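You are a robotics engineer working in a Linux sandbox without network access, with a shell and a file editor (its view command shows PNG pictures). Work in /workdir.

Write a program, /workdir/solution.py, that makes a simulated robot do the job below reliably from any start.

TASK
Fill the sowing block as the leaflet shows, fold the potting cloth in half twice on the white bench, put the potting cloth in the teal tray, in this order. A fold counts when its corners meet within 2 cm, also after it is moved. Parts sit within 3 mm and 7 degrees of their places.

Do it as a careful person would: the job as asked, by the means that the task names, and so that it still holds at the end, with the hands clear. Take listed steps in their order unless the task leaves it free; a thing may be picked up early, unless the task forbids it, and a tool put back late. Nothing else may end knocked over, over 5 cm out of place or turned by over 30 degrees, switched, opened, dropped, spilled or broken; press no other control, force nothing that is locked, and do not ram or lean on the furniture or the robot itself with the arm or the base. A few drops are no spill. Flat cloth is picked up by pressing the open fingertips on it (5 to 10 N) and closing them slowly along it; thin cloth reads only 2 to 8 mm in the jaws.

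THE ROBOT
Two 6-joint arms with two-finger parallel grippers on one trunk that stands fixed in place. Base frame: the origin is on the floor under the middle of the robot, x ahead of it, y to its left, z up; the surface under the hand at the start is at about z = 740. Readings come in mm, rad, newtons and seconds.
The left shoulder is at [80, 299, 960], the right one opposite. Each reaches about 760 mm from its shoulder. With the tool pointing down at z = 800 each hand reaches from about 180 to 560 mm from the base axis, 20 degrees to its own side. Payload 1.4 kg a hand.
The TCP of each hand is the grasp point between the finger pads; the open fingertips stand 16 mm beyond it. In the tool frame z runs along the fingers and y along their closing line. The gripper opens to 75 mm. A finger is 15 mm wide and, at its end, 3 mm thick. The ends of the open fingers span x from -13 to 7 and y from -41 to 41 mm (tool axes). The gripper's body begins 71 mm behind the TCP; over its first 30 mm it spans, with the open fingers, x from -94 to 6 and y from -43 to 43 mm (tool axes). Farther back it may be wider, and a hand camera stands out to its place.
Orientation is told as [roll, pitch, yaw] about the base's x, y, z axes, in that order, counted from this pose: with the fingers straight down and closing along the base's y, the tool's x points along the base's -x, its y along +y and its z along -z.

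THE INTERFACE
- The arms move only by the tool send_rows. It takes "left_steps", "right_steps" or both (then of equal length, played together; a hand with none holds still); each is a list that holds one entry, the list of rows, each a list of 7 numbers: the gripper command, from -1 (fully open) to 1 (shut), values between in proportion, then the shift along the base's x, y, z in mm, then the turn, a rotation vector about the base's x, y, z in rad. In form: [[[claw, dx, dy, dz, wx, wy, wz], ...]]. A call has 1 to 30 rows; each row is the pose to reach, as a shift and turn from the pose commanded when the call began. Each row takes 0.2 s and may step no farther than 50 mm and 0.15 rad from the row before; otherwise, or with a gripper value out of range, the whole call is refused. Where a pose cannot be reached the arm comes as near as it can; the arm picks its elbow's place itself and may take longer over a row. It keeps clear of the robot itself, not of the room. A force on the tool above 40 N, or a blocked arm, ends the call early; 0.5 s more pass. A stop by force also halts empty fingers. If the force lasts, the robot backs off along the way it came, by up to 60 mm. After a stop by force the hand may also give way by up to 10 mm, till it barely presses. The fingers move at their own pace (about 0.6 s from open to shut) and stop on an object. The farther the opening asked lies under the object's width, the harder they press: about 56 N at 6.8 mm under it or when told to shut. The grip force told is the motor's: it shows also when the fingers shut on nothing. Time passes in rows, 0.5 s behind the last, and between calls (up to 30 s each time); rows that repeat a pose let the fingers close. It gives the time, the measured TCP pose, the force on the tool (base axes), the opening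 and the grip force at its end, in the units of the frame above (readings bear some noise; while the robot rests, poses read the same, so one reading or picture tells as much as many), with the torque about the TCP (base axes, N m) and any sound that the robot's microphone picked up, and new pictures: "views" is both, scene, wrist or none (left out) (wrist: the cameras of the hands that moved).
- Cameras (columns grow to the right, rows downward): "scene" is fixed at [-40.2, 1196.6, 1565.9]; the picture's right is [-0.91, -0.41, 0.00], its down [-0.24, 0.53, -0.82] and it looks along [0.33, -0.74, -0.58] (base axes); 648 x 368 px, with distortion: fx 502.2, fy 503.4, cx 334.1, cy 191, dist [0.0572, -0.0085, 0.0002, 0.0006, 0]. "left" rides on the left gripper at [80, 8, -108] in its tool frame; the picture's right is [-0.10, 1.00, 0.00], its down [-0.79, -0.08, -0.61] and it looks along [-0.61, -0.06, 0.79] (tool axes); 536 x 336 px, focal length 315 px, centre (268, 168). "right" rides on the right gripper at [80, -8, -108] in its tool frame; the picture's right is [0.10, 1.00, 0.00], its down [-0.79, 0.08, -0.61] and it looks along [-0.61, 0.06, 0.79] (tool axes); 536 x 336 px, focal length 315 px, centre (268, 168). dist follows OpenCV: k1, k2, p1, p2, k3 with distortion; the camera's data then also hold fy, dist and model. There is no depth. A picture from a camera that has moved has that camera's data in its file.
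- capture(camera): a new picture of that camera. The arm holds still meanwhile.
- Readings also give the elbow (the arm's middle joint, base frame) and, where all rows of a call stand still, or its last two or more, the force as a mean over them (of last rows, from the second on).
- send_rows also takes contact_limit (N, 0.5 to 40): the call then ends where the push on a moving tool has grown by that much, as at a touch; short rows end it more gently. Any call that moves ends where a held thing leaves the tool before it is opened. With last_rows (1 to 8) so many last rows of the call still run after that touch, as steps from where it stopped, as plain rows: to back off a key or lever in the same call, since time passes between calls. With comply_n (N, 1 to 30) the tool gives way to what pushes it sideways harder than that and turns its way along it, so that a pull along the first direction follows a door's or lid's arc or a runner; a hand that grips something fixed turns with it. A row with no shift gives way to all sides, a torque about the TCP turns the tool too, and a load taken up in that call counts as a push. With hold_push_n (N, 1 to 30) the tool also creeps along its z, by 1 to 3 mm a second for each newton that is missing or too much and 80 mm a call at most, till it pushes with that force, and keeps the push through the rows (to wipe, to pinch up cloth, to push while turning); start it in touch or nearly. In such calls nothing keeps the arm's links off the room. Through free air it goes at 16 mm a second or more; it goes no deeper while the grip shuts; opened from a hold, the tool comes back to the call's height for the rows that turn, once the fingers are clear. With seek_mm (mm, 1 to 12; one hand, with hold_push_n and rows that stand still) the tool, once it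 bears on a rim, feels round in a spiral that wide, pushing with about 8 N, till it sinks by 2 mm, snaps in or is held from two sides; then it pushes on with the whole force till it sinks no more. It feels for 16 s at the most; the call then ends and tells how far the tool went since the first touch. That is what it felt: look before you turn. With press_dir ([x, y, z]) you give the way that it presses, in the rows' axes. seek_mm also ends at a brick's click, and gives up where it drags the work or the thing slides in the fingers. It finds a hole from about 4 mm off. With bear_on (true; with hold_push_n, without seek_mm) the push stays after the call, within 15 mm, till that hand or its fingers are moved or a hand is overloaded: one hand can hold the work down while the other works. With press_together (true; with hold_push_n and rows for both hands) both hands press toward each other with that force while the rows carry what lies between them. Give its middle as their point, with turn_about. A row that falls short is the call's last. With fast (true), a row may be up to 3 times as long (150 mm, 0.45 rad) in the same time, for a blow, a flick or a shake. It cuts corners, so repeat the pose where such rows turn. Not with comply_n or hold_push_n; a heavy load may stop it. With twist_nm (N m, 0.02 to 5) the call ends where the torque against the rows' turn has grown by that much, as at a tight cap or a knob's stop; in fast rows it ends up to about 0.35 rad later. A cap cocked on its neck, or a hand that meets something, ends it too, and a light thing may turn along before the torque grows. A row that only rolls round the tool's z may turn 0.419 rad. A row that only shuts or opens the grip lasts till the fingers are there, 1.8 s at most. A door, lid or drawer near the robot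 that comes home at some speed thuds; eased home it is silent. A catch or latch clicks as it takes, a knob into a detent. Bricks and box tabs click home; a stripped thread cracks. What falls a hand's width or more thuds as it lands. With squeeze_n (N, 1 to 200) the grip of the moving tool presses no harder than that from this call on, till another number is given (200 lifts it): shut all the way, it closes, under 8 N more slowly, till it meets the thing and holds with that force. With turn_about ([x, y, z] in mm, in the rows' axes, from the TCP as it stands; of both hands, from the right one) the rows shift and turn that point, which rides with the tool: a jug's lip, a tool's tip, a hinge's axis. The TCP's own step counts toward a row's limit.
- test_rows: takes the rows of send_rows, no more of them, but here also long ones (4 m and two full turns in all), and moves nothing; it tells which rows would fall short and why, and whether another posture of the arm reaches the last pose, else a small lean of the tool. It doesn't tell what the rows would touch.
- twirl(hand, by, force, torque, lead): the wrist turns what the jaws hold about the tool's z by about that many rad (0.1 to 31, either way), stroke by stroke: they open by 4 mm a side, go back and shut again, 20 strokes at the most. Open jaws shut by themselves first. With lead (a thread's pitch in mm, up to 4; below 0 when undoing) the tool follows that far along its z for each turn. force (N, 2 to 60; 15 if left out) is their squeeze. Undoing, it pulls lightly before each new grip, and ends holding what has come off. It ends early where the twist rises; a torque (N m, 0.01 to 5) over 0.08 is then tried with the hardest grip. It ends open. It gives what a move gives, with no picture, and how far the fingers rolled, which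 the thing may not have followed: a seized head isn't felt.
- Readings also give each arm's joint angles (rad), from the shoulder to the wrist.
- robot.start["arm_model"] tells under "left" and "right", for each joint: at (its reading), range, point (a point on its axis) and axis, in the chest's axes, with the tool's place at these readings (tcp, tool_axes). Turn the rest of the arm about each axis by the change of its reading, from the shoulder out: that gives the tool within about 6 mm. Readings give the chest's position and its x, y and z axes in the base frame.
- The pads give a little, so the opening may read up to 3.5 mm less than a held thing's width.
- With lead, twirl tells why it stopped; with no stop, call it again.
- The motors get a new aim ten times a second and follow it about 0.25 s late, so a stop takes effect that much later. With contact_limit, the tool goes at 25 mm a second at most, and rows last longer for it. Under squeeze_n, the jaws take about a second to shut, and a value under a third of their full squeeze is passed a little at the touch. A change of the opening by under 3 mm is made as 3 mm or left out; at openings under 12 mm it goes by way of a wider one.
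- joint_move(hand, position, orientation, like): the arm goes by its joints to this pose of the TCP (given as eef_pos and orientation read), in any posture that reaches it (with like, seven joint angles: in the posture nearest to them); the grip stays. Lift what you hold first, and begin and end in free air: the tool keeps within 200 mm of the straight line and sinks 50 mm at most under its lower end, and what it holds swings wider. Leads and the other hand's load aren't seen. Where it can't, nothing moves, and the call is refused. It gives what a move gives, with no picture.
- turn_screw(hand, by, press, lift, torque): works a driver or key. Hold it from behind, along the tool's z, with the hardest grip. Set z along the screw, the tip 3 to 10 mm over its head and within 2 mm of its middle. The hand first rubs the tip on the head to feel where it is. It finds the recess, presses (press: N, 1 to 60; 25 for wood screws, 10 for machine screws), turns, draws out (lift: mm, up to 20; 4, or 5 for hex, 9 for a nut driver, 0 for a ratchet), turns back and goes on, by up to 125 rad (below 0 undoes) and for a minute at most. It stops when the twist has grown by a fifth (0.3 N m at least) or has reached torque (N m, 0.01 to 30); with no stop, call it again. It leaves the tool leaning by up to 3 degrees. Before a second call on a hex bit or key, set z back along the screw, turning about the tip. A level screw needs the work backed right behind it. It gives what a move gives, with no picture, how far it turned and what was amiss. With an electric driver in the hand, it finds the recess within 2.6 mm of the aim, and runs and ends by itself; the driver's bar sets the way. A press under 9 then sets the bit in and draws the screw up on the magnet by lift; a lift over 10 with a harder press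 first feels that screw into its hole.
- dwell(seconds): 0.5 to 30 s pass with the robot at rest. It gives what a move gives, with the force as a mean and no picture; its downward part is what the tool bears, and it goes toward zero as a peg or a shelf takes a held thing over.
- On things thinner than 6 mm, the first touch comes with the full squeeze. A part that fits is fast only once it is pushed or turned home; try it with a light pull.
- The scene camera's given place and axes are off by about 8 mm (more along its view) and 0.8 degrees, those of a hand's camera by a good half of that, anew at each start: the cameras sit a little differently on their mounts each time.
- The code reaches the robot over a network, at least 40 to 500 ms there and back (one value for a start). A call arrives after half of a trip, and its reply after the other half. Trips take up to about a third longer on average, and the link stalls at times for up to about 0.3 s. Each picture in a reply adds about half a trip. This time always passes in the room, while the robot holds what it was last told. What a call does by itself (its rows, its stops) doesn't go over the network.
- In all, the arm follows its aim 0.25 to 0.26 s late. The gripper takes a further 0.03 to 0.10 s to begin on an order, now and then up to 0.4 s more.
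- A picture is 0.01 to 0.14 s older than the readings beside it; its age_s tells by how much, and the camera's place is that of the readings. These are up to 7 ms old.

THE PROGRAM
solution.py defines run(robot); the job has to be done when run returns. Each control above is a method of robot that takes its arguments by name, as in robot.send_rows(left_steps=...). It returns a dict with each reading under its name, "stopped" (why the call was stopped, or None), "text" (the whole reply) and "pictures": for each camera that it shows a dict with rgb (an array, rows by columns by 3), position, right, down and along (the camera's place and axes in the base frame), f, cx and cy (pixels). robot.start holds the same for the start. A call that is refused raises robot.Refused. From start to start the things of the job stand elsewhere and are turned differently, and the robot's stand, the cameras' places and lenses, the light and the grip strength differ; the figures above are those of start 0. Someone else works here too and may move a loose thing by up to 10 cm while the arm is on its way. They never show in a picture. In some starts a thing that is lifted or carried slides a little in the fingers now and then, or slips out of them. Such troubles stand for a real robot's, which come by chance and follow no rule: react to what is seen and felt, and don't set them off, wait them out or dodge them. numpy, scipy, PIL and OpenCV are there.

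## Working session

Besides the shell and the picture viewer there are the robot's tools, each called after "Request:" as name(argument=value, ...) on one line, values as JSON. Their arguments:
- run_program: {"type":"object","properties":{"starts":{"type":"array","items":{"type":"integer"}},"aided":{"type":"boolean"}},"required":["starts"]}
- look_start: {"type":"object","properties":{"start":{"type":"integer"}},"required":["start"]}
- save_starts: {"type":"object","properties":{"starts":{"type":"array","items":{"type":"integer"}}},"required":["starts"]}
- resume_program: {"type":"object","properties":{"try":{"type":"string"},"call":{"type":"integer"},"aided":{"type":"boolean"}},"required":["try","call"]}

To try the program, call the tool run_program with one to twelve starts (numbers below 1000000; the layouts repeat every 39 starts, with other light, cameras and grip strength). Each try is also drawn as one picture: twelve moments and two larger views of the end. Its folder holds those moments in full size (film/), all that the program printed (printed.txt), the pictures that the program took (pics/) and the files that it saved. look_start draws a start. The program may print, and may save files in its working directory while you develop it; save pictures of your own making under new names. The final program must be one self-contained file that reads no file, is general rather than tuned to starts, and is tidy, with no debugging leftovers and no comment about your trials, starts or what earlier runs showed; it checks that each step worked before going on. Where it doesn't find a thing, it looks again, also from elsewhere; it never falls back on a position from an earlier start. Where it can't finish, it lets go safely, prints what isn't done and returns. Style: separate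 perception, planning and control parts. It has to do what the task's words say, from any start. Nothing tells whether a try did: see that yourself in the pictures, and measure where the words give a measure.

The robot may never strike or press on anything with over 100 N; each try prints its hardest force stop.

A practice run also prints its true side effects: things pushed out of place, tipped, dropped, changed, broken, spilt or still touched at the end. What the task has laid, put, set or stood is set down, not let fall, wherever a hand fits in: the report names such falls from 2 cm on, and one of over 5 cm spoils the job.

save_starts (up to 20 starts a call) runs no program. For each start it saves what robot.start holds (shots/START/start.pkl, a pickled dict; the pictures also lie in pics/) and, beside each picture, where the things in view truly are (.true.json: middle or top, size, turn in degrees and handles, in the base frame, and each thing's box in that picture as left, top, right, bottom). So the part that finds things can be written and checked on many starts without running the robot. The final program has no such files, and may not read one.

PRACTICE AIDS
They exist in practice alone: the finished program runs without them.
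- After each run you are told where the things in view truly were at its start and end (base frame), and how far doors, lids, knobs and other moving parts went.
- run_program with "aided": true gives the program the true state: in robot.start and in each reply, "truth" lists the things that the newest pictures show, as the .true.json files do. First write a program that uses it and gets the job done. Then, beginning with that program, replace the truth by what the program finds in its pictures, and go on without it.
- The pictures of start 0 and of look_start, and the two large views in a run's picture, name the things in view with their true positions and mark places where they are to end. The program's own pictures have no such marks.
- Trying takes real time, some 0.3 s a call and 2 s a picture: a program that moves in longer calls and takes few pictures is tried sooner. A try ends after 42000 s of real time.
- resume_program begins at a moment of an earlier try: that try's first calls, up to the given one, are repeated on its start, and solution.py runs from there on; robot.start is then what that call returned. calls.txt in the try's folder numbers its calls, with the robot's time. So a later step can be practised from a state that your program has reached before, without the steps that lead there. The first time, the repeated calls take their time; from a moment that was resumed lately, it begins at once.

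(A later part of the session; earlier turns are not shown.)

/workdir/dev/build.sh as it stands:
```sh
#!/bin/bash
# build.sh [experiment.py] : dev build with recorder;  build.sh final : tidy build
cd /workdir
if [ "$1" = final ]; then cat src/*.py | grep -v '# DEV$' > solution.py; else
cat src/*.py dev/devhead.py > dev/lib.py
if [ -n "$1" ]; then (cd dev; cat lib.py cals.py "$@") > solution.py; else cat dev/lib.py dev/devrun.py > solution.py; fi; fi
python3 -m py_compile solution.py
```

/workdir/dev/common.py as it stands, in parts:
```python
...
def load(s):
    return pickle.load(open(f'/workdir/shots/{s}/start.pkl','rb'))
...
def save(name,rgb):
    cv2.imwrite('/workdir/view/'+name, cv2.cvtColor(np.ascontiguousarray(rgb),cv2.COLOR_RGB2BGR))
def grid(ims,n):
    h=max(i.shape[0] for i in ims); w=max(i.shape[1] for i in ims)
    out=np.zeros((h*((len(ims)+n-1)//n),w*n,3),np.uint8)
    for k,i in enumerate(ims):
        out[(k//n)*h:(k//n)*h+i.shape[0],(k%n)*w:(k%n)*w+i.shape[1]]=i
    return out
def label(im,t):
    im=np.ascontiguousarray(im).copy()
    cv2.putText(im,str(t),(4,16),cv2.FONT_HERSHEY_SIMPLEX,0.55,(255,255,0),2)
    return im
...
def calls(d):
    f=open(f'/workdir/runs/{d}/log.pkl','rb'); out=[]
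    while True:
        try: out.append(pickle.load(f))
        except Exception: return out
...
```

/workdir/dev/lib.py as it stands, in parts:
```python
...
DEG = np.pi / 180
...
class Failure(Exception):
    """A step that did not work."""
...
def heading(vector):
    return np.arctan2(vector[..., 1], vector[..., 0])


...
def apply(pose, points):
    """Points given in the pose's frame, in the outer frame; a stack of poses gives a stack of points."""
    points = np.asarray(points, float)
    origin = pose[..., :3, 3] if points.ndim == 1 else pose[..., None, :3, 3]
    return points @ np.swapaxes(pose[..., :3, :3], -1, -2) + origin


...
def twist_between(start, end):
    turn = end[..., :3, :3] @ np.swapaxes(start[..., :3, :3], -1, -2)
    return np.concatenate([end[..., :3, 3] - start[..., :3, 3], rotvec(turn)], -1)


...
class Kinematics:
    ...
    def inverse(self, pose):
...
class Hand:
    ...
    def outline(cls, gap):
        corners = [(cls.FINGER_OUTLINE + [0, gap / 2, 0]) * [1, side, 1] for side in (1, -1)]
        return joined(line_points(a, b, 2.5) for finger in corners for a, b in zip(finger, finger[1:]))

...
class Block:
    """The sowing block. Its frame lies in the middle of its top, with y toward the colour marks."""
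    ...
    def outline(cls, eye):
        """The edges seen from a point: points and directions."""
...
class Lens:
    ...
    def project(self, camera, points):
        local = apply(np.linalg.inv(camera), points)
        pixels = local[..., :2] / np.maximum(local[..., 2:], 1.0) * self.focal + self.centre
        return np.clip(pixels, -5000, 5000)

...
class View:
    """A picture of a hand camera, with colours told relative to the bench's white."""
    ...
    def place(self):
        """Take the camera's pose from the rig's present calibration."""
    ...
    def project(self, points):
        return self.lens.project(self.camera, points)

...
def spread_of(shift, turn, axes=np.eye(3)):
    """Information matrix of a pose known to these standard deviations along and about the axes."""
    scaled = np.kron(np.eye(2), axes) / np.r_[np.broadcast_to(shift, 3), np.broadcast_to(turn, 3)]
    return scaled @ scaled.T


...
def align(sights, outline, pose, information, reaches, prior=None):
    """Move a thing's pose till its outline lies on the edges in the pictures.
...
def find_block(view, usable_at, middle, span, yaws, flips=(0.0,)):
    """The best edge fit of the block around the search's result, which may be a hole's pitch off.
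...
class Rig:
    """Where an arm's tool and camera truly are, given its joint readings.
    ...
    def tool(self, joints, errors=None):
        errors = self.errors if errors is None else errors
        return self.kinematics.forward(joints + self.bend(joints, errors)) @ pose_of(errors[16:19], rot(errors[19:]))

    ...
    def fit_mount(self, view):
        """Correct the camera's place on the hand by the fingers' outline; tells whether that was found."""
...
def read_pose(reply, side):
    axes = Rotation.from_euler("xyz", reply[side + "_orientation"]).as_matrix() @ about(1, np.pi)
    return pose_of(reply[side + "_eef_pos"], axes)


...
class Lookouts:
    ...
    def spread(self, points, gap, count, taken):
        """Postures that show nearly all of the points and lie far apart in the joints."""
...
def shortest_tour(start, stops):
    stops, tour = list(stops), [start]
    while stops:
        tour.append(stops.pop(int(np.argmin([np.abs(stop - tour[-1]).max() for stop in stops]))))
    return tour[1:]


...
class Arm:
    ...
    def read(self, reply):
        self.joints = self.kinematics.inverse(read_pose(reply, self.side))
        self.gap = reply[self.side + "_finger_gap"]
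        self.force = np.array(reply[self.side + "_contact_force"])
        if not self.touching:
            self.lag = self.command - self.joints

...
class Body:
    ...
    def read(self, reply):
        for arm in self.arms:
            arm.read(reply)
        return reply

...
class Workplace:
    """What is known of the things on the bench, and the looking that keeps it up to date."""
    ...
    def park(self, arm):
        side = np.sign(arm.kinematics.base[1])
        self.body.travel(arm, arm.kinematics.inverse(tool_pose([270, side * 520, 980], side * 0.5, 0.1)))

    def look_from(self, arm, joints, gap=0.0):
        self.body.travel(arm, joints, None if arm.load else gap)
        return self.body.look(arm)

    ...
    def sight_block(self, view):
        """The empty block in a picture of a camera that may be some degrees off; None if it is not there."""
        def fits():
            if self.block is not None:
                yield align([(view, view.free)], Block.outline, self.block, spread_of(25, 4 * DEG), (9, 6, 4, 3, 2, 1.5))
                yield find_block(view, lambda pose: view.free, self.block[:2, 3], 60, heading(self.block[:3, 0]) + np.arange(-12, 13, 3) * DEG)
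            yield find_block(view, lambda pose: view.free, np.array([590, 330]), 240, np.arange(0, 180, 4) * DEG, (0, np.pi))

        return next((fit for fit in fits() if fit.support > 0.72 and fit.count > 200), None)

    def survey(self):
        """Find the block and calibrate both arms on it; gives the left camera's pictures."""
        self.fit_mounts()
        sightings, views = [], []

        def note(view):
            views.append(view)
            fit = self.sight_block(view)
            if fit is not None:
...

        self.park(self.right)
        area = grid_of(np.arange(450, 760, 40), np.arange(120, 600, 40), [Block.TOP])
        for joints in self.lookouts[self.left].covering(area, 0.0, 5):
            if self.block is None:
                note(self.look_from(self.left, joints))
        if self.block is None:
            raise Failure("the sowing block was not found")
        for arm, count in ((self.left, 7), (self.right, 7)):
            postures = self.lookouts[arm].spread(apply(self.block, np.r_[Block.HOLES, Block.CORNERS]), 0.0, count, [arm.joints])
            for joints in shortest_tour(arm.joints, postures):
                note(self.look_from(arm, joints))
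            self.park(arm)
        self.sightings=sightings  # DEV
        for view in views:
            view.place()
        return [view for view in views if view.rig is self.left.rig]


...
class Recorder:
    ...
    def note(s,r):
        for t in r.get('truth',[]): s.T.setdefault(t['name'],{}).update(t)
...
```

```bash
cd /workdir && cat src/20_see.py src/40_plan.py
```

```text
# ======================================================================================================
# Perception: pictures and edges
# ======================================================================================================

def sample(image, pixels):
    """The image's values at sub-pixel places of any array shape; zero outside."""
    flat = np.zeros((-(-max(pixels.size, 2) // 1024) * 512, 2), np.float32)
    count = pixels.size // 2
    flat[:count] = pixels.reshape(-1, 2)
    values = cv2.remap(image, flat.reshape(-1, 512, 2), None, cv2.INTER_LINEAR)
    return values.reshape(len(flat), -1)[:count].reshape(pixels.shape[:-1] + image.shape[2:])


def soft(value, low, high):
    """0 at low, 1 at high, linear between."""
    return np.clip((value - low) / (high - low), 0, 1).astype(np.float32)


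class Lens:
    """A pinhole camera model."""

    def __init__(self, picture):
        self.focal = picture["f"]
        self.centre = np.array([picture["cx"], picture["cy"]]) - 0.5
        self.shape = picture["rgb"].shape[:2]

    def project(self, camera, points):
        local = apply(np.linalg.inv(camera), points)
        pixels = local[..., :2] / np.maximum(local[..., 2:], 1.0) * self.focal + self.centre
        return np.clip(pixels, -5000, 5000)

    def free_of(self, camera, hulls, margin=3):
        """1 where none of the convex bodies covers the picture, with a margin in pixels."""
        free = np.ones(self.shape, np.uint8)
        for hull in hulls:
            if apply(np.linalg.inv(camera), hull)[:, 2].min() > 5:
                cv2.fillConvexPoly(free, cv2.convexHull(np.round(self.project(camera, hull)).astype(np.int32)), 0)
        kernel = np.ones((2 * margin + 1,) * 2, np.uint8)
        return cv2.erode(free, kernel, borderType=cv2.BORDER_CONSTANT, borderValue=0).astype(np.float32)


class View:
    """A picture of a hand camera, with colours told relative to the bench's white."""

    def __init__(self, picture, rig, joints, gap, load=()):
        self.rig, self.lens, self.joints, self.gap, self.load = rig, rig.lens, joints, gap, load
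        rgb = picture["rgb"].astype(np.float32)
        self.edges = cv2.GaussianBlur(np.sqrt(rgb + 8), (0, 0), 0.7)
        right, down = (cv2.Sobel(self.edges, -1, *order, scale=1 / 8) for order in ((1, 0), (0, 1)))
        self.tensor = cv2.GaussianBlur(np.dstack([(right * right).sum(2), (right * down).sum(2), (down * down).sum(2)]), (0, 0), 1.2)
        self.place()
        smooth = cv2.GaussianBlur(rgb, (0, 0), 0.8) + 6
        relative = smooth / self.bench_white(smooth)
        self.light = relative.mean(2)
        self.red = np.log(relative[..., 0] / relative[..., 1])
        self.blue = np.log(relative[..., 2] / relative[..., 1])

    def place(self):
        """Take the camera's pose from the rig's present calibration."""
        self.tool = self.rig.tool(self.joints)
        self.camera = self.tool @ self.rig.mount
        pixels = grid_of(*map(np.arange, self.lens.shape))[:, ::-1]
        beyond = np.abs(self.on_plane(pixels, TRUNK_MIDDLE[2] + TRUNK_HALF[2]) - TRUNK_MIDDLE) - TRUNK_HALF
        past_trunk = (beyond[:, :2].max(1) > 8) | (self.camera[0, 3] > 250) | (self.camera[2, 3] < 860)
        self.free = self.lens.free_of(self.rig.mount, Hand.hulls(self.gap)) * past_trunk.reshape(self.lens.shape)

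    def bench_white(self, rgb):
        pixels = grid_of(np.arange(0, self.lens.shape[1], 4), np.arange(0, self.lens.shape[0], 4))
        colours, spots = sample(rgb, pixels), self.on_plane(pixels, BENCH)
        plain = ((sample(self.free, pixels) > 0.5) & (colours.max(1) < 1.35 * colours.min(1)) & (colours[:, 1] > 100)
                 & (np.abs(spots[:, 0] - 450) < 300) & (np.abs(spots[:, 1]) < 650))
        if plain.sum() > 150:
            self.rig.white = np.median(colours[plain], 0)
        return self.rig.white

    def project(self, points):
        return self.lens.project(self.camera, points)

    def on_plane(self, pixels, height):
        rays = np.concatenate([(pixels - self.lens.centre) / self.lens.focal, np.ones_like(pixels[..., :1])], -1)
        rays = rays @ self.camera[:3, :3].T
        return self.camera[:3, 3] + rays * (height - self.camera[2, 3]) / np.minimum(rays[..., 2:], -1e-3)

    def free_of(self, hulls, margin=2):
        return self.free * self.lens.free_of(self.camera, hulls, margin)

    def normals(self, points, directions):
        """Pixels of points on an edge, and the edge's normals in the picture."""
        pixels = self.project(points)
        along = unit(self.project(points + directions * 0.5) - pixels)
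        return pixels, along[..., ::-1] * [1, -1]

    def find_edges(self, pixels, normals, reach):
        """Offset and weight of the strongest colour edge within reach along each normal."""
        steps = np.arange(-reach - 0.5, reach + 0.51, 0.25)
        profile = sample(self.edges, pixels[:, None] + steps[:, None] * normals[:, None])
        slope, steps = np.linalg.norm(profile[:, 4:] - profile[:, :-4], axis=2), steps[2:-2]
        peak, strength = slope.argmax(1), slope.max(1)
        crest = np.maximum(slope - 0.8 * strength[:, None], 0) * (np.abs(steps - steps[peak, None]) < 1.1)
        offsets = (crest * steps).sum(1) / (crest.sum(1) + 1e-9)
        return offsets, np.minimum(strength / 1.2, 1) * (peak > 0) * (peak < len(steps) - 1)


@dataclass
class Fit:
    pose: np.ndarray
    covariance: np.ndarray
    support: float
    count: int


def spread_of(shift, turn, axes=np.eye(3)):
    """Information matrix of a pose known to these standard deviations along and about the axes."""
    scaled = np.kron(np.eye(2), axes) / np.r_[np.broadcast_to(shift, 3), np.broadcast_to(turn, 3)]
    return scaled @ scaled.T


def snap(view, usable, outline, pose, shifts):
    """Of the shifted poses, the one whose outline lies on the strongest edges, and that strength from 0 to 1."""
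    points, directions = outline(apply(np.linalg.inv(pose), view.camera[:3, 3]))
    normals = view.normals(apply(pose, points), directions @ pose[:3, :3].T)[1]
    pixels = view.project(apply(pose, points) + shifts[:, None])
    step = np.linalg.norm(sample(view.edges, pixels + 0.8 * normals) - sample(view.edges, pixels - 0.8 * normals), axis=2)
    seen = sample(usable, pixels)
    strengths = (seen * step / (step + 0.9)).sum(1) / (seen.sum(1) + 0.2 * len(points))
    return shifted(pose, shifts[strengths.argmax()]), strengths.max()


def align(sights, outline, pose, information, reaches, prior=None):
    """Move a thing's pose till its outline lies on the edges in the pictures.

    sights are pairs of a view and a mask of its usable pixels; information tells how firmly the pose is tied to
    the prior. The support is the share of the visible outline that ends on an edge.
    """
    prior = pose if prior is None else prior
    hessian, support, count = information, 0.0, 0
    for reach in reaches:
        found = []
        for view, usable in sights:
            points, directions = outline(apply(np.linalg.inv(pose), view.camera[:3, 3]))
            pixels, normals = view.normals(apply(pose, points), directions @ pose[:3, :3].T)
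            seen = sample(usable, pixels) > 0.99
            offsets, weights = view.find_edges(pixels[seen], normals[seen], reach)
            found.append((view, points[seen], pixels[seen] + normals[seen] * offsets[:, None], normals[seen], weights))
        weights = np.concatenate([entry[4] for entry in found])

        def misses(trial):
            return np.concatenate([((view.project(apply(trial, points)) - goals) * normals).sum(1)
                                   for view, points, goals, normals, _ in found])

        for _ in range(3):
            miss = misses(pose)
            slopes = np.array([(misses(nudged(pose, step)) - miss) / step.sum()
                               for step in np.diag([0.01] * 3 + [1e-4] * 3)])
            weighted = slopes * (weights**2 / (1 + (miss / max(reach / 4, 0.4))**2))
            hessian = weighted @ slopes.T + information
            pose = nudged(pose, -np.linalg.solve(hessian, weighted @ miss + information @ twist_between(prior, pose)))
        count = len(weights)
        support = ((np.abs(misses(pose)) < 0.8) & (weights > 0.2)).sum() / max(count, 1)
    return Fit(pose, np.linalg.inv(hessian), support, count)


# ======================================================================================================
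# Perception: the block, and what it tells about the arms
# ======================================================================================================

def levelled(block):
    return pose_of([*block[:2, 3], Block.TOP], about(2, heading(block[:3, 0])))


def search_block(view, usable, middle, span, yaws):
    """The likeliest level pose of the block's pattern of wood and holes, within span of middle."""
    cell = 4.0
    wood = soft(view.red, 0.15, 0.3) * soft(-view.blue, 0.15, 0.3) * soft(view.light, 0.12, 0.2) * soft(view.light, 0.8, 0.6)
    around_light = cv2.morphologyEx(view.light, cv2.MORPH_CLOSE, np.ones((41, 41), np.uint8))
    evidence = np.dstack([2 * wood - 1, soft(view.light / around_light, 0.85, 0.55) * 2]) * usable[..., None]
    offsets = np.arange(-(span + 160) // cell, (span + 160) // cell + 1) * cell
    spots = grid_of(middle[0] + offsets, middle[1] + offsets, [Block.TOP]).reshape(len(offsets), -1, 3)
    woods, darks = cv2.split(sample(evidence, view.project(spots)))
    stencil = grid_of(np.arange(-38, 39) * cell, np.arange(-38, 39) * cell, [0])
    inside = (np.abs(spots[..., :2] - middle[:2]) <= span).all(-1)
    toward = -view.camera[:3, 2]
    best = (-np.inf, None)
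    for yaw in yaws:
        local = stencil @ about(2, yaw)
        rim = (np.linalg.norm(local[:, None] - Block.HOLES, axis=2) - Block.BORES).min(1)
        edge = (np.abs(local[:, :2]) - Block.HALF).max(1)
        zones = [(edge < -2) & (rim > 2), (edge > 4) & (edge < 14) & (stencil @ toward < 0), rim < -2]
        top, around, holes = ((zone / zone.sum()).reshape(77, 77).astype(np.float32) for zone in zones)
        score = np.where(inside, cv2.filter2D(woods, -1, top - 0.5 * around) + cv2.filter2D(darks, -1, holes - top), -9)
        if score.max() > best[0]:
            best = (score.max(), pose_of(spots[np.unravel_index(score.argmax(), score.shape)], about(2, yaw)))
    return best[1]


def find_block(view, usable_at, middle, span, yaws, flips=(0.0,)):
    """The best edge fit of the block around the search's result, which may be a hole's pitch off.

    usable_at gives the usable pixels for a pose of the block, or for an unknown one.
    """
    guess = search_block(view, usable_at(None), middle, span, yaws)
    guesses = [guess @ pose_of([slide, 0, 0], about(2, flip)) for slide in (0, -51, 51) for flip in flips]
    fits = [align([(view, usable_at(guess))], Block.outline, guess, spread_of(25, 4 * DEG), (9, 6, 4, 3, 2, 1.5))
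            for guess in guesses]
    return max(fits, key=lambda fit: fit.support * min(fit.count, 200))


class Rig:
    """Where an arm's tool and camera truly are, given its joint readings.

    The errors are a shift and turn of the workspace, which the joints follow only so far, joint offsets, sag under
    the hand's weight, and a shift and turn of the tool. The tool's place reads about true at the workspace's middle.
    """

    USUAL = np.r_[0, 0, 2, np.array([0, -0.5, 0, *[0] * 6, 0.25, 0.25, 0.8, 0.4]) * DEG, 0.7, 0, -1.1, 0, 0, 0]
    SPREAD = np.r_[12, 8, 3, np.array([0.3, 0.5, 1, 1, 0.3, 0.3, 2.8, 1.5, 3, 0.3, 0.4, 0.6, 0.7]) * DEG, [0.8] * 3, [0.25 * DEG] * 3]
    FOLLOWED = 0.15

    def __init__(self, start, side):
        picture = start["pictures"][side]
        self.kinematics, self.lens = Kinematics(start, side), Lens(picture)
        self.middle = np.array([400, self.kinematics.base[1], 850])
        self.errors = self.USUAL
        self.white = np.full(3, 180.0, np.float32)
        axes = rot(rotvec(np.array([picture["right"], picture["down"], picture["along"]]).T))
        self.mount = np.linalg.inv(read_pose(start, side)) @ pose_of(picture["position"], axes)

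    def bend(self, joints, errors):
        kinematics, small = self.kinematics, 1e-3
        move = pose_of(self.middle + small * errors[:3], rot(small * errors[3:6])) @ pose_of(-self.middle)
        follow = (kinematics.inverse(move @ kinematics.forward(joints)) - joints) / small
        follow *= self.FOLLOWED / np.maximum(np.abs(follow).max(-1, keepdims=True), self.FOLLOWED)
        return follow + errors[6:12] + kinematics.levers(joints) * np.r_[0, errors[12:16], 0]

    def tool(self, joints, errors=None):
        errors = self.errors if errors is None else errors
        return self.kinematics.forward(joints + self.bend(joints, errors)) @ pose_of(errors[16:19], rot(errors[19:]))

    def joints_for(self, tool, rounds=5):
        """The readings at which the tool truly has this pose."""
        joints = true = self.kinematics.inverse(tool @ np.linalg.inv(pose_of(self.errors[16:19], rot(self.errors[19:]))))
        for _ in range(rounds):
            joints = true - self.bend(joints, self.errors)
        return np.where(true[..., 2:3] > 0.25, joints, true)

    def fit_mount(self, view):
        """Correct the camera's place on the hand by the fingers' outline; tells whether that was found."""
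        points, directions = Hand.outline(view.gap)
        pixels, normals = view.normals(apply(view.tool, points), directions @ view.tool[:3, :3].T)
        grey = cv2.GaussianBlur(view.edges.mean(2), (0, 0), 2)
        slope = np.dstack([cv2.Sobel(grey, -1, 1, 0), cv2.Sobel(grey, -1, 0, 1)])
        shifts = grid_of(*[np.arange(-12, 12.1, 1.5)] * 3)
        across = (sample(slope, view.project(apply(view.tool, points + shifts[:, None]))) * normals).sum(2)
        guess = view.tool @ pose_of(shifts[np.minimum(np.abs(across), 3).sum(1).argmax()])
        fit = align([(view, self.lens.free_of(view.camera, []))], lambda eye: (points, directions), guess,
                    spread_of(8, 0.4 * DEG), (5, 3, 2, 1.5), view.tool)
        if fit.support > 0.6:
            self.mount = np.linalg.inv(fit.pose) @ view.camera
            view.place()
        return fit.support > 0.6


def read_pose(reply, side):
    axes = Rotation.from_euler("xyz", reply[side + "_orientation"]).as_matrix() @ about(1, np.pi)
    return pose_of(reply[side + "_eef_pos"], axes)


class Sighting:
    """The block's pose as one camera saw it, with the means to weigh a miss against it.

    Sightings with the same stay number saw the block at the same place.
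    """

    def __init__(self, view, fit, stay):
        self.rig, self.joints, self.stay = view.rig, view.joints, stay
        self.seen = np.linalg.inv(view.tool) @ fit.pose
        lever = fit.pose[:3, 3] - apply(view.tool, [0, 0, -170])
        play = np.block([[np.eye(3), np.cross(np.eye(3), lever).T], [np.zeros((3, 3)), np.eye(3)]])
        play = play * np.r_[[0.5] * 3, [0.12 * DEG] * 3]
        self.whiten = np.linalg.inv(np.linalg.cholesky(fit.covariance + play @ play.T))


def calibrate(sightings):
    """Fit the rigs' errors and the block's places to the sightings; gives its last place and each sighting's miss."""
    rigs, size = list(dict.fromkeys(sighting.rig for sighting in sightings)), len(Rig.SPREAD)
    joints, seen, whiten, stays = (np.array([getattr(sighting, name) for sighting in sightings])
                                   for name in ("joints", "seen", "whiten", "stay"))
    owners = np.array([rigs.index(sighting.rig) for sighting in sightings])

    def unpack(values):
        scaled, places = values[:size * len(rigs)].reshape(-1, size), values[size * len(rigs):].reshape(-1, 3)
        blocks = pose_of(places * [1, 1, 0] + Block.TOP * UP, about(2, places[:, 2] / 100))
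        return Rig.USUAL + scaled * Rig.SPREAD, blocks

    def misses(values):
        errors, blocks = unpack(values)
        tools, middles = np.zeros(seen.shape), []
        for k, rig in enumerate(rigs):
            poses = rig.tool(np.r_[joints[owners == k], [rig.kinematics.inverse(tool_pose(rig.middle))]], errors[k])
            tools[owners == k] = poses[:-1]
            middles.append((poses[-1, :3, 3] - rig.middle - [-1, -1, 2]) / 1.5)
        twists = twist_between(blocks[stays], tools @ seen)
        return np.concatenate([(whiten @ twists[..., None]).ravel(), *middles, values[:size * len(rigs)]])

    guess = [(rig.errors - Rig.USUAL) / Rig.SPREAD for rig in rigs]
    for k in np.unique(stays, return_index=True)[1]:
        block = sightings[k].rig.tool(joints[k]) @ seen[k]
        guess.append([*block[:2, 3], 100 * heading(block[:3, 0])])
    solution = least_squares(misses, np.concatenate(guess), loss="soft_l1", f_scale=2.5, max_nfev=20)
    errors, blocks = unpack(solution.x)
    for rig, found in zip(rigs, errors):
        rig.errors = found
    return blocks[-1], np.linalg.norm(solution.fun[:6 * len(sightings)].reshape(-1, 6), axis=1)


# ======================================================================================================
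# Planning: reach, clearance, ways and viewpoints
# ======================================================================================================

CARRY_HEIGHT = 850.0


def reachable(kinematics, joints):
    return ((joints > kinematics.LIMITS[:, 0]) & (joints < kinematics.LIMITS[:, 1])).all(-1)


def segment_distance(points, start, end):
    span = end - start
    share = np.clip(((points - start) * span).sum(-1) / (span * span).sum(-1), 0, 1)
    return np.linalg.norm(points - start - span * share[..., None], axis=-1)


def body_clearance(kinematics, joints, gap=45.0):
    """Room between the hand and the robot's trunk and the arm's own links."""
    fingers = [[x, side * (gap / 2 + y), z, radius] for side in (1, -1)
               for x, y, z, radius in ((0, 0, 10, 6), (0, 4, -18, 6), (-5, 12, -55, 11), (-9, 8, -80, 15), (-79, 8, -77, 15))]
    balls = np.array([*fingers, [90, 0, -122, 22], [45, 0, -122, 8], [-44, 0, -115, 36]])
    centres = apply(kinematics.forward(joints), balls[:, :3])
    chain = kinematics.chain(joints)[..., None, :]
    trunk = np.linalg.norm(np.maximum(np.abs(centres - TRUNK_MIDDLE) - TRUNK_HALF, 0), axis=-1)
    foot = segment_distance(centres, kinematics.base - 100 * UP, kinematics.base) - 38
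    upper = segment_distance(centres, chain[..., 0, :, :], chain[..., 1, :, :]) - 42
    fore = segment_distance(centres, chain[..., 1, :, :], chain[..., 2, :, :]) - 38
    return (np.minimum.reduce([trunk, foot, upper, fore]) - balls[:, 3]).min(-1)


def joint_way(kinematics, start, end, step=40.0):
    """Evenly spaced joint values after start up to end, in steps that one row can take."""
    poses = kinematics.forward(np.linspace(start, end, 13))
    shift = np.linalg.norm(np.diff(poses[:, :3, 3], axis=0), axis=1).max()
    turn = np.linalg.norm(rotvec(poses[1:, :3, :3] @ np.swapaxes(poses[:-1, :3, :3], 1, 2)), axis=1).max()
    return np.linspace(start, end, int(12 * max(shift / step, turn / 0.125)) + 2)[1:]


class Lookouts:
    """Postures of an arm from which its camera looks down on the bench from a safe height."""

    def __init__(self, rig):
        self.rig, kinematics = rig, rig.kinematics
        side = np.sign(kinematics.base[1])
        table = grid_of(np.arange(220, 541, 53), side * np.arange(-40, 641, 68), (895, 940, 985, 1030),
                        np.arange(-120, 121, 20) * DEG, np.arange(-22, 45, 11) * DEG)
        joints = kinematics.inverse(tool_pose(table[:, :3], table[:, 3], table[:, 4]))
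        joints = joints[reachable(kinematics, joints) & (joints[:, 2] > 0.5)]
        self.joints = joints[body_clearance(kinematics, joints) > 35]

    def sight(self, points, gap, postures=None, load=()):
        """For each posture and point: 1 if seen from close by, less from afar or at a slant, 0 if hidden."""
        lens, cameras = self.rig.lens, self.rig.tool(self.joints if postures is None else postures) @ self.rig.mount
        seen = sample(lens.free_of(self.rig.mount, [*Hand.hulls(gap), *load], 18), lens.project(cameras, points))
        rays = cameras[:, None, :3, 3] - points
        distance = np.linalg.norm(rays, axis=2)
        behind_trunk = (points[:, 0] + rays[..., 0] * (860 - points[:, 2]) / rays[..., 2]) < 178
        for hull in load:
            seen *= apply(cameras @ np.linalg.inv(self.rig.mount), hull)[..., 2:].min(1) > CARRY_HEIGHT - 6
        return seen * ~behind_trunk * soft(distance, 800, 330) * soft(rays[..., 2] / distance, 0.3, 0.55)

    def covering(self, points, gap, count, taken=(), load=()):
        """Postures that together show the points best, each unlike the others and those taken before."""
        sight, need, chosen = self.sight(points, gap, load=load), np.ones(len(points)), list(taken)
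        for _ in range(count):
            novelty = np.ones(len(sight))
            for joints in chosen:
                novelty *= 1 - 0.7 * np.exp(-((self.joints - joints)**2).sum(1))
            best = (sight @ need * novelty).argmax()
            need *= 1 - 0.65 * sight[best]
            chosen.append(self.joints[best])
        return chosen[len(taken):]

    def near(self, points, gap, joints, load=()):
        """The given posture if it shows the points well, or else a similar one that does."""
        postures = np.r_[[joints], self.joints]
        apart = np.linalg.norm((postures - joints) * [2, 1.5, 1, 1, 1.5, 0.7], axis=1)
        rating = self.sight(points, gap, postures, load).mean(1) - 0.2 * apart - 0.15 * (apart > 0)
        return postures[rating.argmax()]

    def spread(self, points, gap, count, taken):
        """Postures that show nearly all of the points and lie far apart in the joints."""
        sight = self.sight(points, gap).mean(1)
        pool, chosen = self.joints[sight > 0.72 * sight.max()], list(taken)
        for _ in range(count):
            apart = np.linalg.norm((pool[:, None] - np.array(chosen)) * [1.5, 1.5, 1, 1, 1.5, 0.7], axis=2)
            chosen.append(pool[apart.min(1).argmax()])
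        return chosen[len(taken):]


def shortest_tour(start, stops):
    stops, tour = list(stops), [start]
    while stops:
        tour.append(stops.pop(int(np.argmin([np.abs(stop - tour[-1]).max() for stop in stops]))))
    return tour[1:]


def high_way(kinematics, start, end, load=(), floor=CARRY_HEIGHT):
    """Joint values from one raised posture to another, bowed upward to keep the hand and its load above floor."""
    way, balls = joint_way(kinematics, start, end), np.array([*Hand.balls(40), *([*point, 0] for hull in load for point in hull)])
    bow = np.sin(np.linspace(0, np.pi, len(way) + 1)[1:, None])
    best = (-np.inf, way)
    for back, out in itertools.product((0, 0.1, 0.2, 0.35), (0, 0.25, 0.5)):
        trial = way + bow * [0, -back, 0, -out, 0, 0]
        height = (apply(kinematics.forward(trial), balls[:, :3])[..., 2] - balls[:, 3]).min(1)
        room = min(height.min() - min(floor, height[0], height[-1]) + 2, body_clearance(kinematics, trial).min() - 20, 0)
        if room > best[0]:
            best = (room, trial)
    stops = np.r_[[start], best[1]]
    return np.concatenate([joint_way(kinematics, a, b, 48) for a, b in zip(stops, stops[1:])])
```

```bash
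cd /workdir && grep -n "block" runs/022_start11/log.txt | head -24; cat dev/mkcal.py; cut -c1-300 dev/cals.py | tail -8; cat dev/common.py dev/tags.py dev/lg.sh
```

```text
1:[4 8s] block 0.95 499 stay 0 misses [0.4]
2:[7 13s] block 0.92 661 stay 0 misses [0.6 0.4]
3:[10 17s] block 0.92 658 stay 0 misses [0.8 0.6 1. ]
4:[14 22s] block 0.88 699 stay 0 misses [1.  0.7 0.9 0.6]
5:[17 26s] block 0.91 644 stay 0 misses [1.2 1.  1.3 1.3 1.7]
6:[20 31s] block 0.94 620 stay 0 misses [1.3 1.1 1.5 1.4 1.3 1.3]
7:[24 39s] block 0.91 665 stay 0 misses [1.2 1.2 1.5 1.4 1.3 1.3 0.5]
8:[27 44s] block 0.93 696 stay 0 misses [1.3 1.1 1.6 1.5 1.4 1.5 0.6 1.4]
28:[98 202s]   block [-0.56 -0.35 -0.68  0.01 -0.03 -0.04] 0.93 526
30:[102 208s]   block [-0.1   0.23 -0.63  0.05 -0.02  0.1 ] 0.95 293
48:[130 251s]   block [ 0.67  0.57 -0.44 -0.01 -0.06  0.04] 0.9 488
50:[134 258s]   block [-0.58 -0.71 -0.76  0.02  0.03 -0.05] 0.96 249
66:[161 297s]   block [ 0.43 -2.   -0.2  -0.04  0.02 -0.2 ] 0.93 469
68:[165 304s]   block [-0.48  1.71 -0.51  0.05  0.03  0.09] 0.91 102
86:[195 350s]   block [ 0.18  0.75 -0.7  -0.03  0.01  0.08] 0.93 445
88:[199 356s]   block [-1.76 -3.16 -0.37  0.04  0.07 -0.04] 0.85 94
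103:[225 395s]   block [ 1.88  3.6  -0.56  0.03 -0.04  0.17] 0.95 341
105:[229 402s]   block [-0.75 -0.55 -0.38  0.05  0.05 -0.19] 0.94 65
120:[256 445s]   block [ 0.97 -2.35 -0.61 -0.   -0.04 -0.14] 0.94 324
122:[259 450s]   block [-0.36  0.64 -0.49  0.   -0.06  0.11] 0.96 297
135:[283 488s]   block [ 0.39  2.52 -0.38 -0.01 -0.04  0.17] 0.95 282
137:[287 495s]   block [-0.6   0.19 -0.14  0.    0.03 -0.08] 0.84 44
151:[312 535s]   block [-0.06 -0.46 -0.48  0.03  0.01  0.02] 0.95 160
153:[316 542s]   block [-1.2  -1.8  -0.47  0.05  0.03  0.29] 0.93 86
"""collect calibrations of earlier runs into dev/cals.py (dev builds only)"""
import glob,pickle,os,numpy as np
out={}
for p in sorted(glob.glob('/workdir/runs/*/cal.pkl')):
    c=pickle.load(open(p,'rb'))
    if len(c['rigs']['left'][0])!=22 or '_start' not in p: continue
    st=pickle.load(open(os.path.dirname(p)+'/log.pkl','rb'))[2]
    if st['time_s']>0: continue
    key=tuple(round(v) for v in st['left_eef_pos']+st['right_eef_pos'])
    out[key]=(int(os.path.dirname(p).split('start')[1]),c['block'].round(4).tolist(),{s:(e.round(6).tolist(),m.round(6).tolist()) for s,(e,m) in c['rigs'].items()})
open('/workdir/dev/cals.py','w').write('CALS='+repr(out)+'''
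def begin(robot):
    robot=Recorder(robot); W=Workplace(robot); st=robot.start; here=np.array(st['left_eef_pos']+st['right_eef_pos'])
    c=[v for k,v in CALS.items() if np.abs(here-k).max()<2]
    if c:
        W.number,B,rigs=c[0]; W.block=np.array(B)
        for a in W.body.arms:
            a.rig.errors,m=map(np.array,rigs[a.side]); a.rig.mount=pose_of(m[:3,3],rot(rotvec(m[:3,:3])))
        W.views=[]
    else: W.views=W.survey(); W.number=None
    pickle.dump(dict(block=W.block,rigs={a.side:(a.rig.errors,a.rig.mount) for a in W.body.arms}),open('cal.pkl','wb'))
    return robot,W
''')
print(sorted(v[0] for v in out.values()))
    if c:
        W.number,B,rigs=c[0]; W.block=np.array(B)
        for a in W.body.arms:
            a.rig.errors,m=map(np.array,rigs[a.side]); a.rig.mount=pose_of(m[:3,3],rot(rotvec(m[:3,:3])))
        W.views=[]
    else: W.views=W.survey(); W.number=None
    pickle.dump(dict(block=W.block,rigs={a.side:(a.rig.errors,a.rig.mount) for a in W.body.arms}),open('cal.pkl','wb'))
    return robot,W
import pickle, json, numpy as np, cv2
def load(s):
    return pickle.load(open(f'/workdir/shots/{s}/start.pkl','rb'))
def truth(s):
    T={}
    for c in ('scene','left','right'):
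        for t in json.load(open(f'/workdir/shots/{s}/pics/000_{c}.true.json'))['things']:
            T.setdefault(t['name'],t)
    return T
def save(name,rgb):
    cv2.imwrite('/workdir/view/'+name, cv2.cvtColor(np.ascontiguousarray(rgb),cv2.COLOR_RGB2BGR))
def grid(ims,n):
    h=max(i.shape[0] for i in ims); w=max(i.shape[1] for i in ims)
    out=np.zeros((h*((len(ims)+n-1)//n),w*n,3),np.uint8)
    for k,i in enumerate(ims):
        out[(k//n)*h:(k//n)*h+i.shape[0],(k%n)*w:(k%n)*w+i.shape[1]]=i
    return out
def label(im,t):
    im=np.ascontiguousarray(im).copy()
    cv2.putText(im,str(t),(4,16),cv2.FONT_HERSHEY_SIMPLEX,0.55,(255,255,0),2)
    return im
from scipy.spatial.transform import Rotation as Rot
def up(i,k): return cv2.resize(np.ascontiguousarray(i),None,fx=k,fy=k,interpolation=cv2.INTER_CUBIC)
def rlog(d): return pickle.load(open(f'/workdir/runs/{d}/log.pkl','rb'))
def calls(d):
    f=open(f'/workdir/runs/{d}/log.pkl','rb'); out=[]
    while True:
        try: out.append(pickle.load(f))
        except Exception: return out
def scatter(x,y,c=None,xl=None,yl=None,title='',size=260,step=None):
    x,y=np.asarray(x,float),np.asarray(y,float); xl=xl or (x.min(),x.max()); yl=yl or (y.min(),y.max()); im=np.full((size,size,3),255,np.uint8)
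    f=lambda a,b:(int((a-xl[0])/(xl[1]-xl[0])*size),int(size-(b-yl[0])/(yl[1]-yl[0])*size))
    if step:
        for a in np.arange(np.ceil(xl[0]/step)*step,xl[1],step): cv2.line(im,f(a,yl[0]),f(a,yl[1]),(225,)*3 if a else (120,)*3)
        for a in np.arange(np.ceil(yl[0]/step)*step,yl[1],step): cv2.line(im,f(xl[0],a),f(xl[1],a),(225,)*3 if a else (120,)*3)
    c=np.zeros(len(x)) if c is None else (np.asarray(c,float)-np.min(c))/(np.ptp(c)+1e-9)
    for a,b,k in zip(x,y,c): cv2.circle(im,f(a,b),2,(int(255*k),0,int(255*(1-k))),-1)
    cv2.rectangle(im,(0,0),(size-1,size-1),(0,0,0)); cv2.putText(im,title,(4,14),0,.45,(0,0,0)); return im
"""tags.py cols scale crop RUN_startN... tag:offset... : pictures after SHOT tags"""
from common import *; import re,sys
cols,scale,crop=int(sys.argv[1]),float(sys.argv[2]),sys.argv[3]; runs=[a for a in sys.argv[4:] if '_start' in a]; tags=[a.split(':') for a in sys.argv[4:] if '_start' not in a]; ims=[]
for run in runs:
    L=calls(run); log=open(f'/workdir/runs/{run}/log.txt').read()
    for tag,o in tags:
        for m in re.finditer(r'SHOT '+tag+r' (\d+)',log):
            c,p=list(L[int(m.group(1))+int(o)][2]['pictures'].items())[0]; im=p['rgb'] if c=='scene' else p['rgb'][::-1,::-1]
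            im={'c':im[110:320,160:380],'w':im[60:],'a':im}[crop]; ims.append(label(cv2.resize(im,None,fx=scale,fy=scale,interpolation=cv2.INTER_AREA if scale<1 else cv2.INTER_CUBIC),f'{run[:3]}/{run[9:]} {tag} {c[0]}'))
save('a.png',grid(ims,cols))
#!/bin/bash
# lg.sh RUN [pattern] : compact logs
for d in /workdir/runs/$1_start*; do echo "== ${d##*_start}"; grep -v settle $d/log.txt | grep -E "${2:-.}" | cut -c1-${3:-170} | sed 's/^\[[0-9]* [0-9]*s\] *//; s/SHOT //; s/; the commanded.*//'; done
```

```bash
cd /workdir/dev && cat > t35.py <<'E'
from common import *
from lib import *
L=calls('022_start11'); st=L[0][2]; ims=[]
c=pickle.load(open('/workdir/runs/022_start11/cal.pkl','rb')); print(c['block'][:3,3],heading(c['block'][:3,0])/DEG)
n=0
for i,(name,k,r) in enumerate(L[:70]):
    if name=='capture' and k['camera']=='right':
        ims.append(label(r['pictures']['right']['rgb'][::-1,::-1],i))
    if name=='send_rows' and (r['stopped'] or 'out of' in r['text']): print(i,r['stopped'])
print(len(ims)); save('a.png',grid([cv2.resize(i,None,fx=.6,fy=.6) for i in ims[:8]],4))
E
python3 t35.py
```

```text
[598.51 336.97 768.  ] -71.78728317464603
7
```

View /workdir/view/a.png

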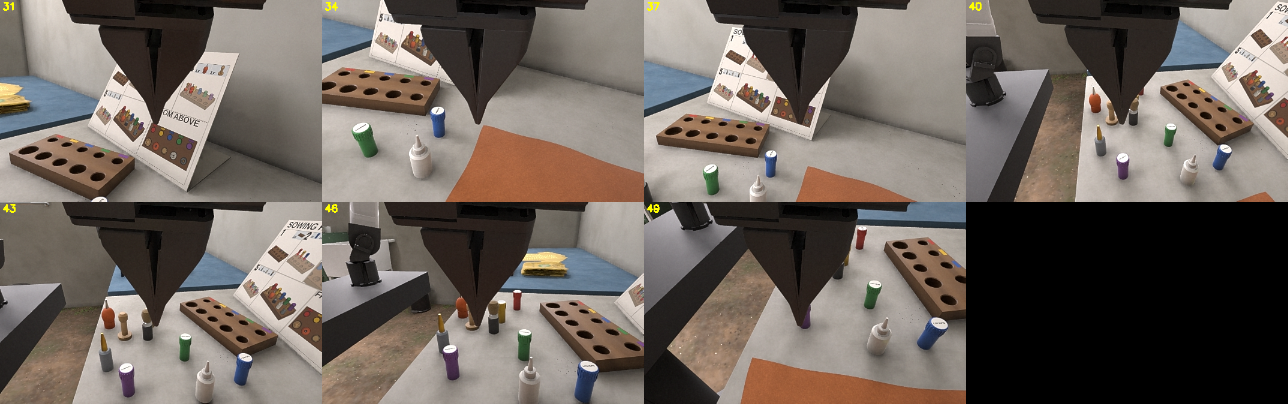

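```bash
cd /workdir/dev && cat > t35.py <<'E'
from common import *
from lib import *
L=calls('022_start11'); st=L[0][2]; ims=[]
c=pickle.load(open('/workdir/runs/022_start11/cal.pkl','rb')); B=c['block']
rig=Rig(st,'right'); v=View(st['pictures']['right'],rig,rig.kinematics.inverse(read_pose(st,'right')),75); print(rig.fit_mount(v))
for i,(name,k,r) in enumerate(L[:70]):
    if name=='dwell': last=r
    if name=='capture' and k['camera']=='right':
        view=View(r['pictures']['right'],rig,rig.kinematics.inverse(read_pose(last,'right')),last['right_finger_gap'])
        f=[align([(view, view.free)], Block.outline, B, spread_of(25, 4 * DEG), (9, 6, 4, 3, 2, 1.5)),find_block(view, lambda pose: view.free, B[:2, 3], 60, heading(B[:3, 0]) + np.arange(-12, 13, 3) * DEG),find_block(view, lambda pose: view.free, np.array([590, 330]), 240, np.arange(0, 180, 4) * DEG, (0, np.pi))]
        print(i,[(round(x.support,2),x.count) for x in f],twist_between(B,f[2].pose)/[1,1,1,DEG,DEG,DEG])
        im=r['pictures']['right']['rgb'].copy()
        for P,col in ((B,(255,0,0)),(f[2].pose,(0,255,255))):
            for u in view.project(apply(P,Block.outline(apply(np.linalg.inv(P),view.camera[:3,3]))[0])): cv2.circle(im,(int(u[0]),int(u[1])),0,col)
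        ims.append(label(im[::-1,::-1],i))
save('a.png',grid([cv2.resize(i,None,fx=.8,fy=.8,interpolation=cv2.INTER_AREA) for i in ims[:6]],3))
E
python3 t35.py
```

```text
True
31 [(np.float64(0.16), 596), (np.float64(0.2), 634), (np.float64(0.19), 395)] [-85.36  19.45  12.68   0.53  -4.12   0.43]
34 [(np.float64(0.25), 699), (np.float64(0.28), 609), (np.float64(0.34), 204)] [-83.84 236.58  -1.39   0.15   0.21  -1.63]
37 [(np.float64(0.27), 699), (np.float64(0.29), 699), (np.float64(0.29), 699)] [ -2.21  85.13 -12.64  12.68   4.12 179.29]
40 [(np.float64(0.21), 699), (np.float64(0.34), 699), (np.float64(0.34), 699)] [   5.61  136.59  -24.5   -16.08   -0.15 -176.52]
43 [(np.float64(0.22), 699), (np.float64(0.31), 699), (np.float64(0.29), 699)] [ 79.82  54.1   -4.34   1.19   4.23 100.8 ]
46 [(np.float64(0.19), 645), (np.float64(0.33), 699), (np.float64(0.4), 295)] [-258.66  177.62  -15.05   -0.18    4.11  168.8 ]
49 [(np.float64(0.2), 566), (np.float64(0.32), 642), (np.float64(0.53), 207)] [ 89.06 -18.48  43.11   1.55  -8.69 -96.91]
```

View /workdir/view/a.png

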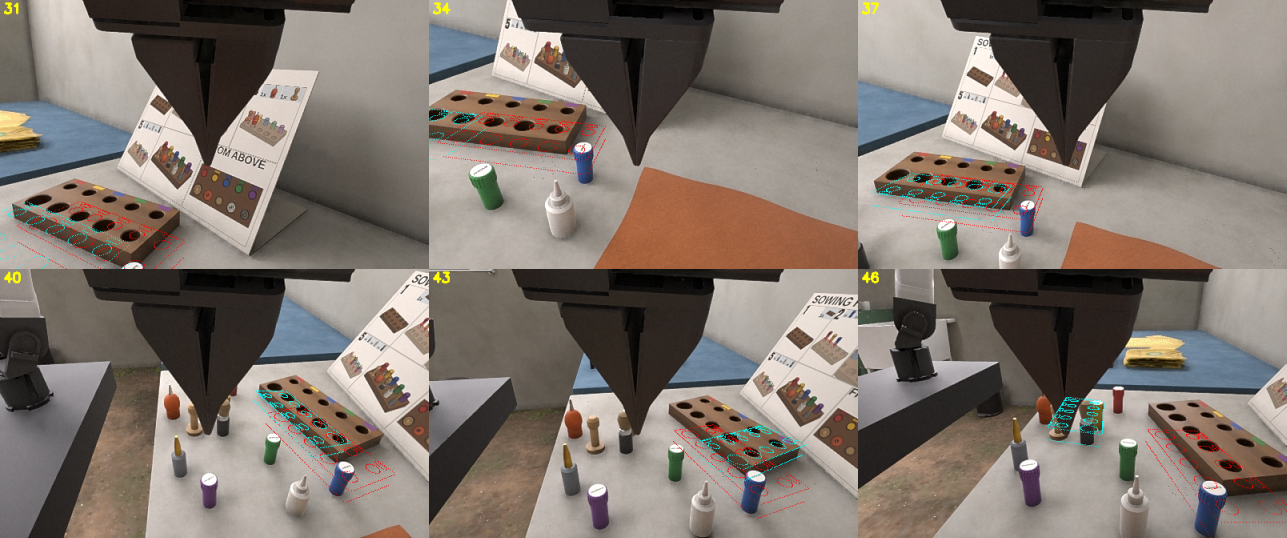

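```bash
cd /workdir && python3 - <<'E'
import re
p='src/20_see.py'; s=open(p).read()
s=s.replace('''    def place(self):
        """Take the camera's pose from the rig's present calibration."""
        self.tool = self.rig.tool(self.joints)
''','''    def place(self, pitch=0.0):
        """Take the camera's pose from the rig's present calibration, with the wrist pitched by so much more."""
        self.tool = self.rig.tool(self.joints + pitch * np.eye(6)[3])
''')
open(p,'w').write(s)
p='src/70_survey.py'; s=open(p).read()
a=s.index('        def fits():'); b=s.index('    def survey(self):')
s=s[:a]+'''        def fits():
            if self.block is not None:
                yield align([(view, view.free)], Block.outline, self.block, spread_of(25, 4 * DEG), (9, 6, 4, 3, 2, 1.5))
                yaws = heading(self.block[:3, 0]) + np.arange(-12, 13, 3) * DEG
                for pitch in (0, 4, -4, 8, -8):
                    view.place(pitch * DEG)
                    yield find_block(view, lambda pose: view.free, self.block[:2, 3], 60, yaws)
            for pitch in (0, 5, -5):
                view.place(pitch * DEG)
                yield find_block(view, lambda pose: view.free, np.array([590, 330]), 240, np.arange(0, 180, 4) * DEG, (0, np.pi))

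        return next((fit for fit in fits() if fit.support > 0.72 and fit.count > 200), None)

'''+s[b:]
s=s.replace('''        for arm, count in ((self.left, 7), (self.right, 7)):
            postures = self.lookouts[arm].spread(apply(self.block, np.r_[Block.HOLES, Block.CORNERS]), 0.0, count, [arm.joints])
            for joints in shortest_tour(arm.joints, postures):
                note(self.look_from(arm, joints))
            self.park(arm)
''','''        for arm in self.body.arms:
            taken = [arm.joints]
            while (missing := 7 - sum(sighting.rig is arm.rig for sighting in sightings)) > 0:
                if len(taken) > 20:
                    raise Failure(f"the {arm.side} camera does not recognise the sowing block")
                postures = self.lookouts[arm].spread(apply(self.block, np.r_[Block.HOLES, Block.CORNERS]), 0.0, missing, taken)
                taken += postures
                for joints in shortest_tour(arm.joints, postures):
                    note(self.look_from(arm, joints))
            self.park(arm)
''')
open(p,'w').write(s)
E
dev/build.sh cx.py x6.py; cd dev; cat > t35.py <<'E'
from common import *
from lib import *
L=calls('022_start11'); st=L[0][2]
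c=pickle.load(open('/workdir/runs/022_start11/cal.pkl','rb')); B=c['block']
rig=Rig(st,'right'); v=View(st['pictures']['right'],rig,rig.kinematics.inverse(read_pose(st,'right')),75); print(rig.fit_mount(v))
class W: block=B
for i,(name,k,r) in enumerate(L[:70]):
    if name=='dwell': last=r
    if name=='capture' and k['camera']=='right':
        view=View(r['pictures']['right'],rig,rig.kinematics.inverse(read_pose(last,'right')),last['right_finger_gap']); t0=time.time(); T=view.tool
        f=Workplace.sight_block(W,view); print(i,f and (round(f.support,2),f.count,twist_between(T,view.tool)[3:]/DEG,twist_between(B,f.pose)/[1,1,1,DEG,DEG,DEG]),round(time.time()-t0,1))
E
python3 t35.py
```

```text
True
31 (np.float64(0.91), 692, array([-2.27,  3.27, -0.02]), array([-20.82,   5.76,  12.  ,   0.34,  -2.  ,   2.04])) 0.3
34 (np.float64(0.91), 652, array([-2.72,  2.89, -0.02]), array([-31.66,  14.17,  12.91,   0.69,  -0.91,   2.37])) 0.3
37 (np.float64(0.92), 699, array([-3.05,  2.54, -0.03]), array([-30.58,  14.18,  12.76,   0.26,  -0.98,   2.01])) 0.3
40 (np.float64(0.91), 699, array([-3.06,  2.52, -0.03]), array([-30.29,  25.55,  21.44,   1.86,  -1.03,   2.43])) 0.3
43 (np.float64(0.9), 699, array([-2.7 ,  2.91, -0.02]), array([-26.69,  20.  ,  22.79,   1.66,  -1.67,   2.19])) 0.3
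46 (np.float64(0.91), 663, array([-4.78,  6.34, -0.04]), array([-42.38,   1.35,   0.25,  -0.11,   1.29,   2.  ])) 0.6
49 (np.float64(0.94), 469, array([-2.94,  2.66, -0.03]), array([-28.85,  22.86,  18.73,   2.14,  -0.68,   2.45])) 0.3
```

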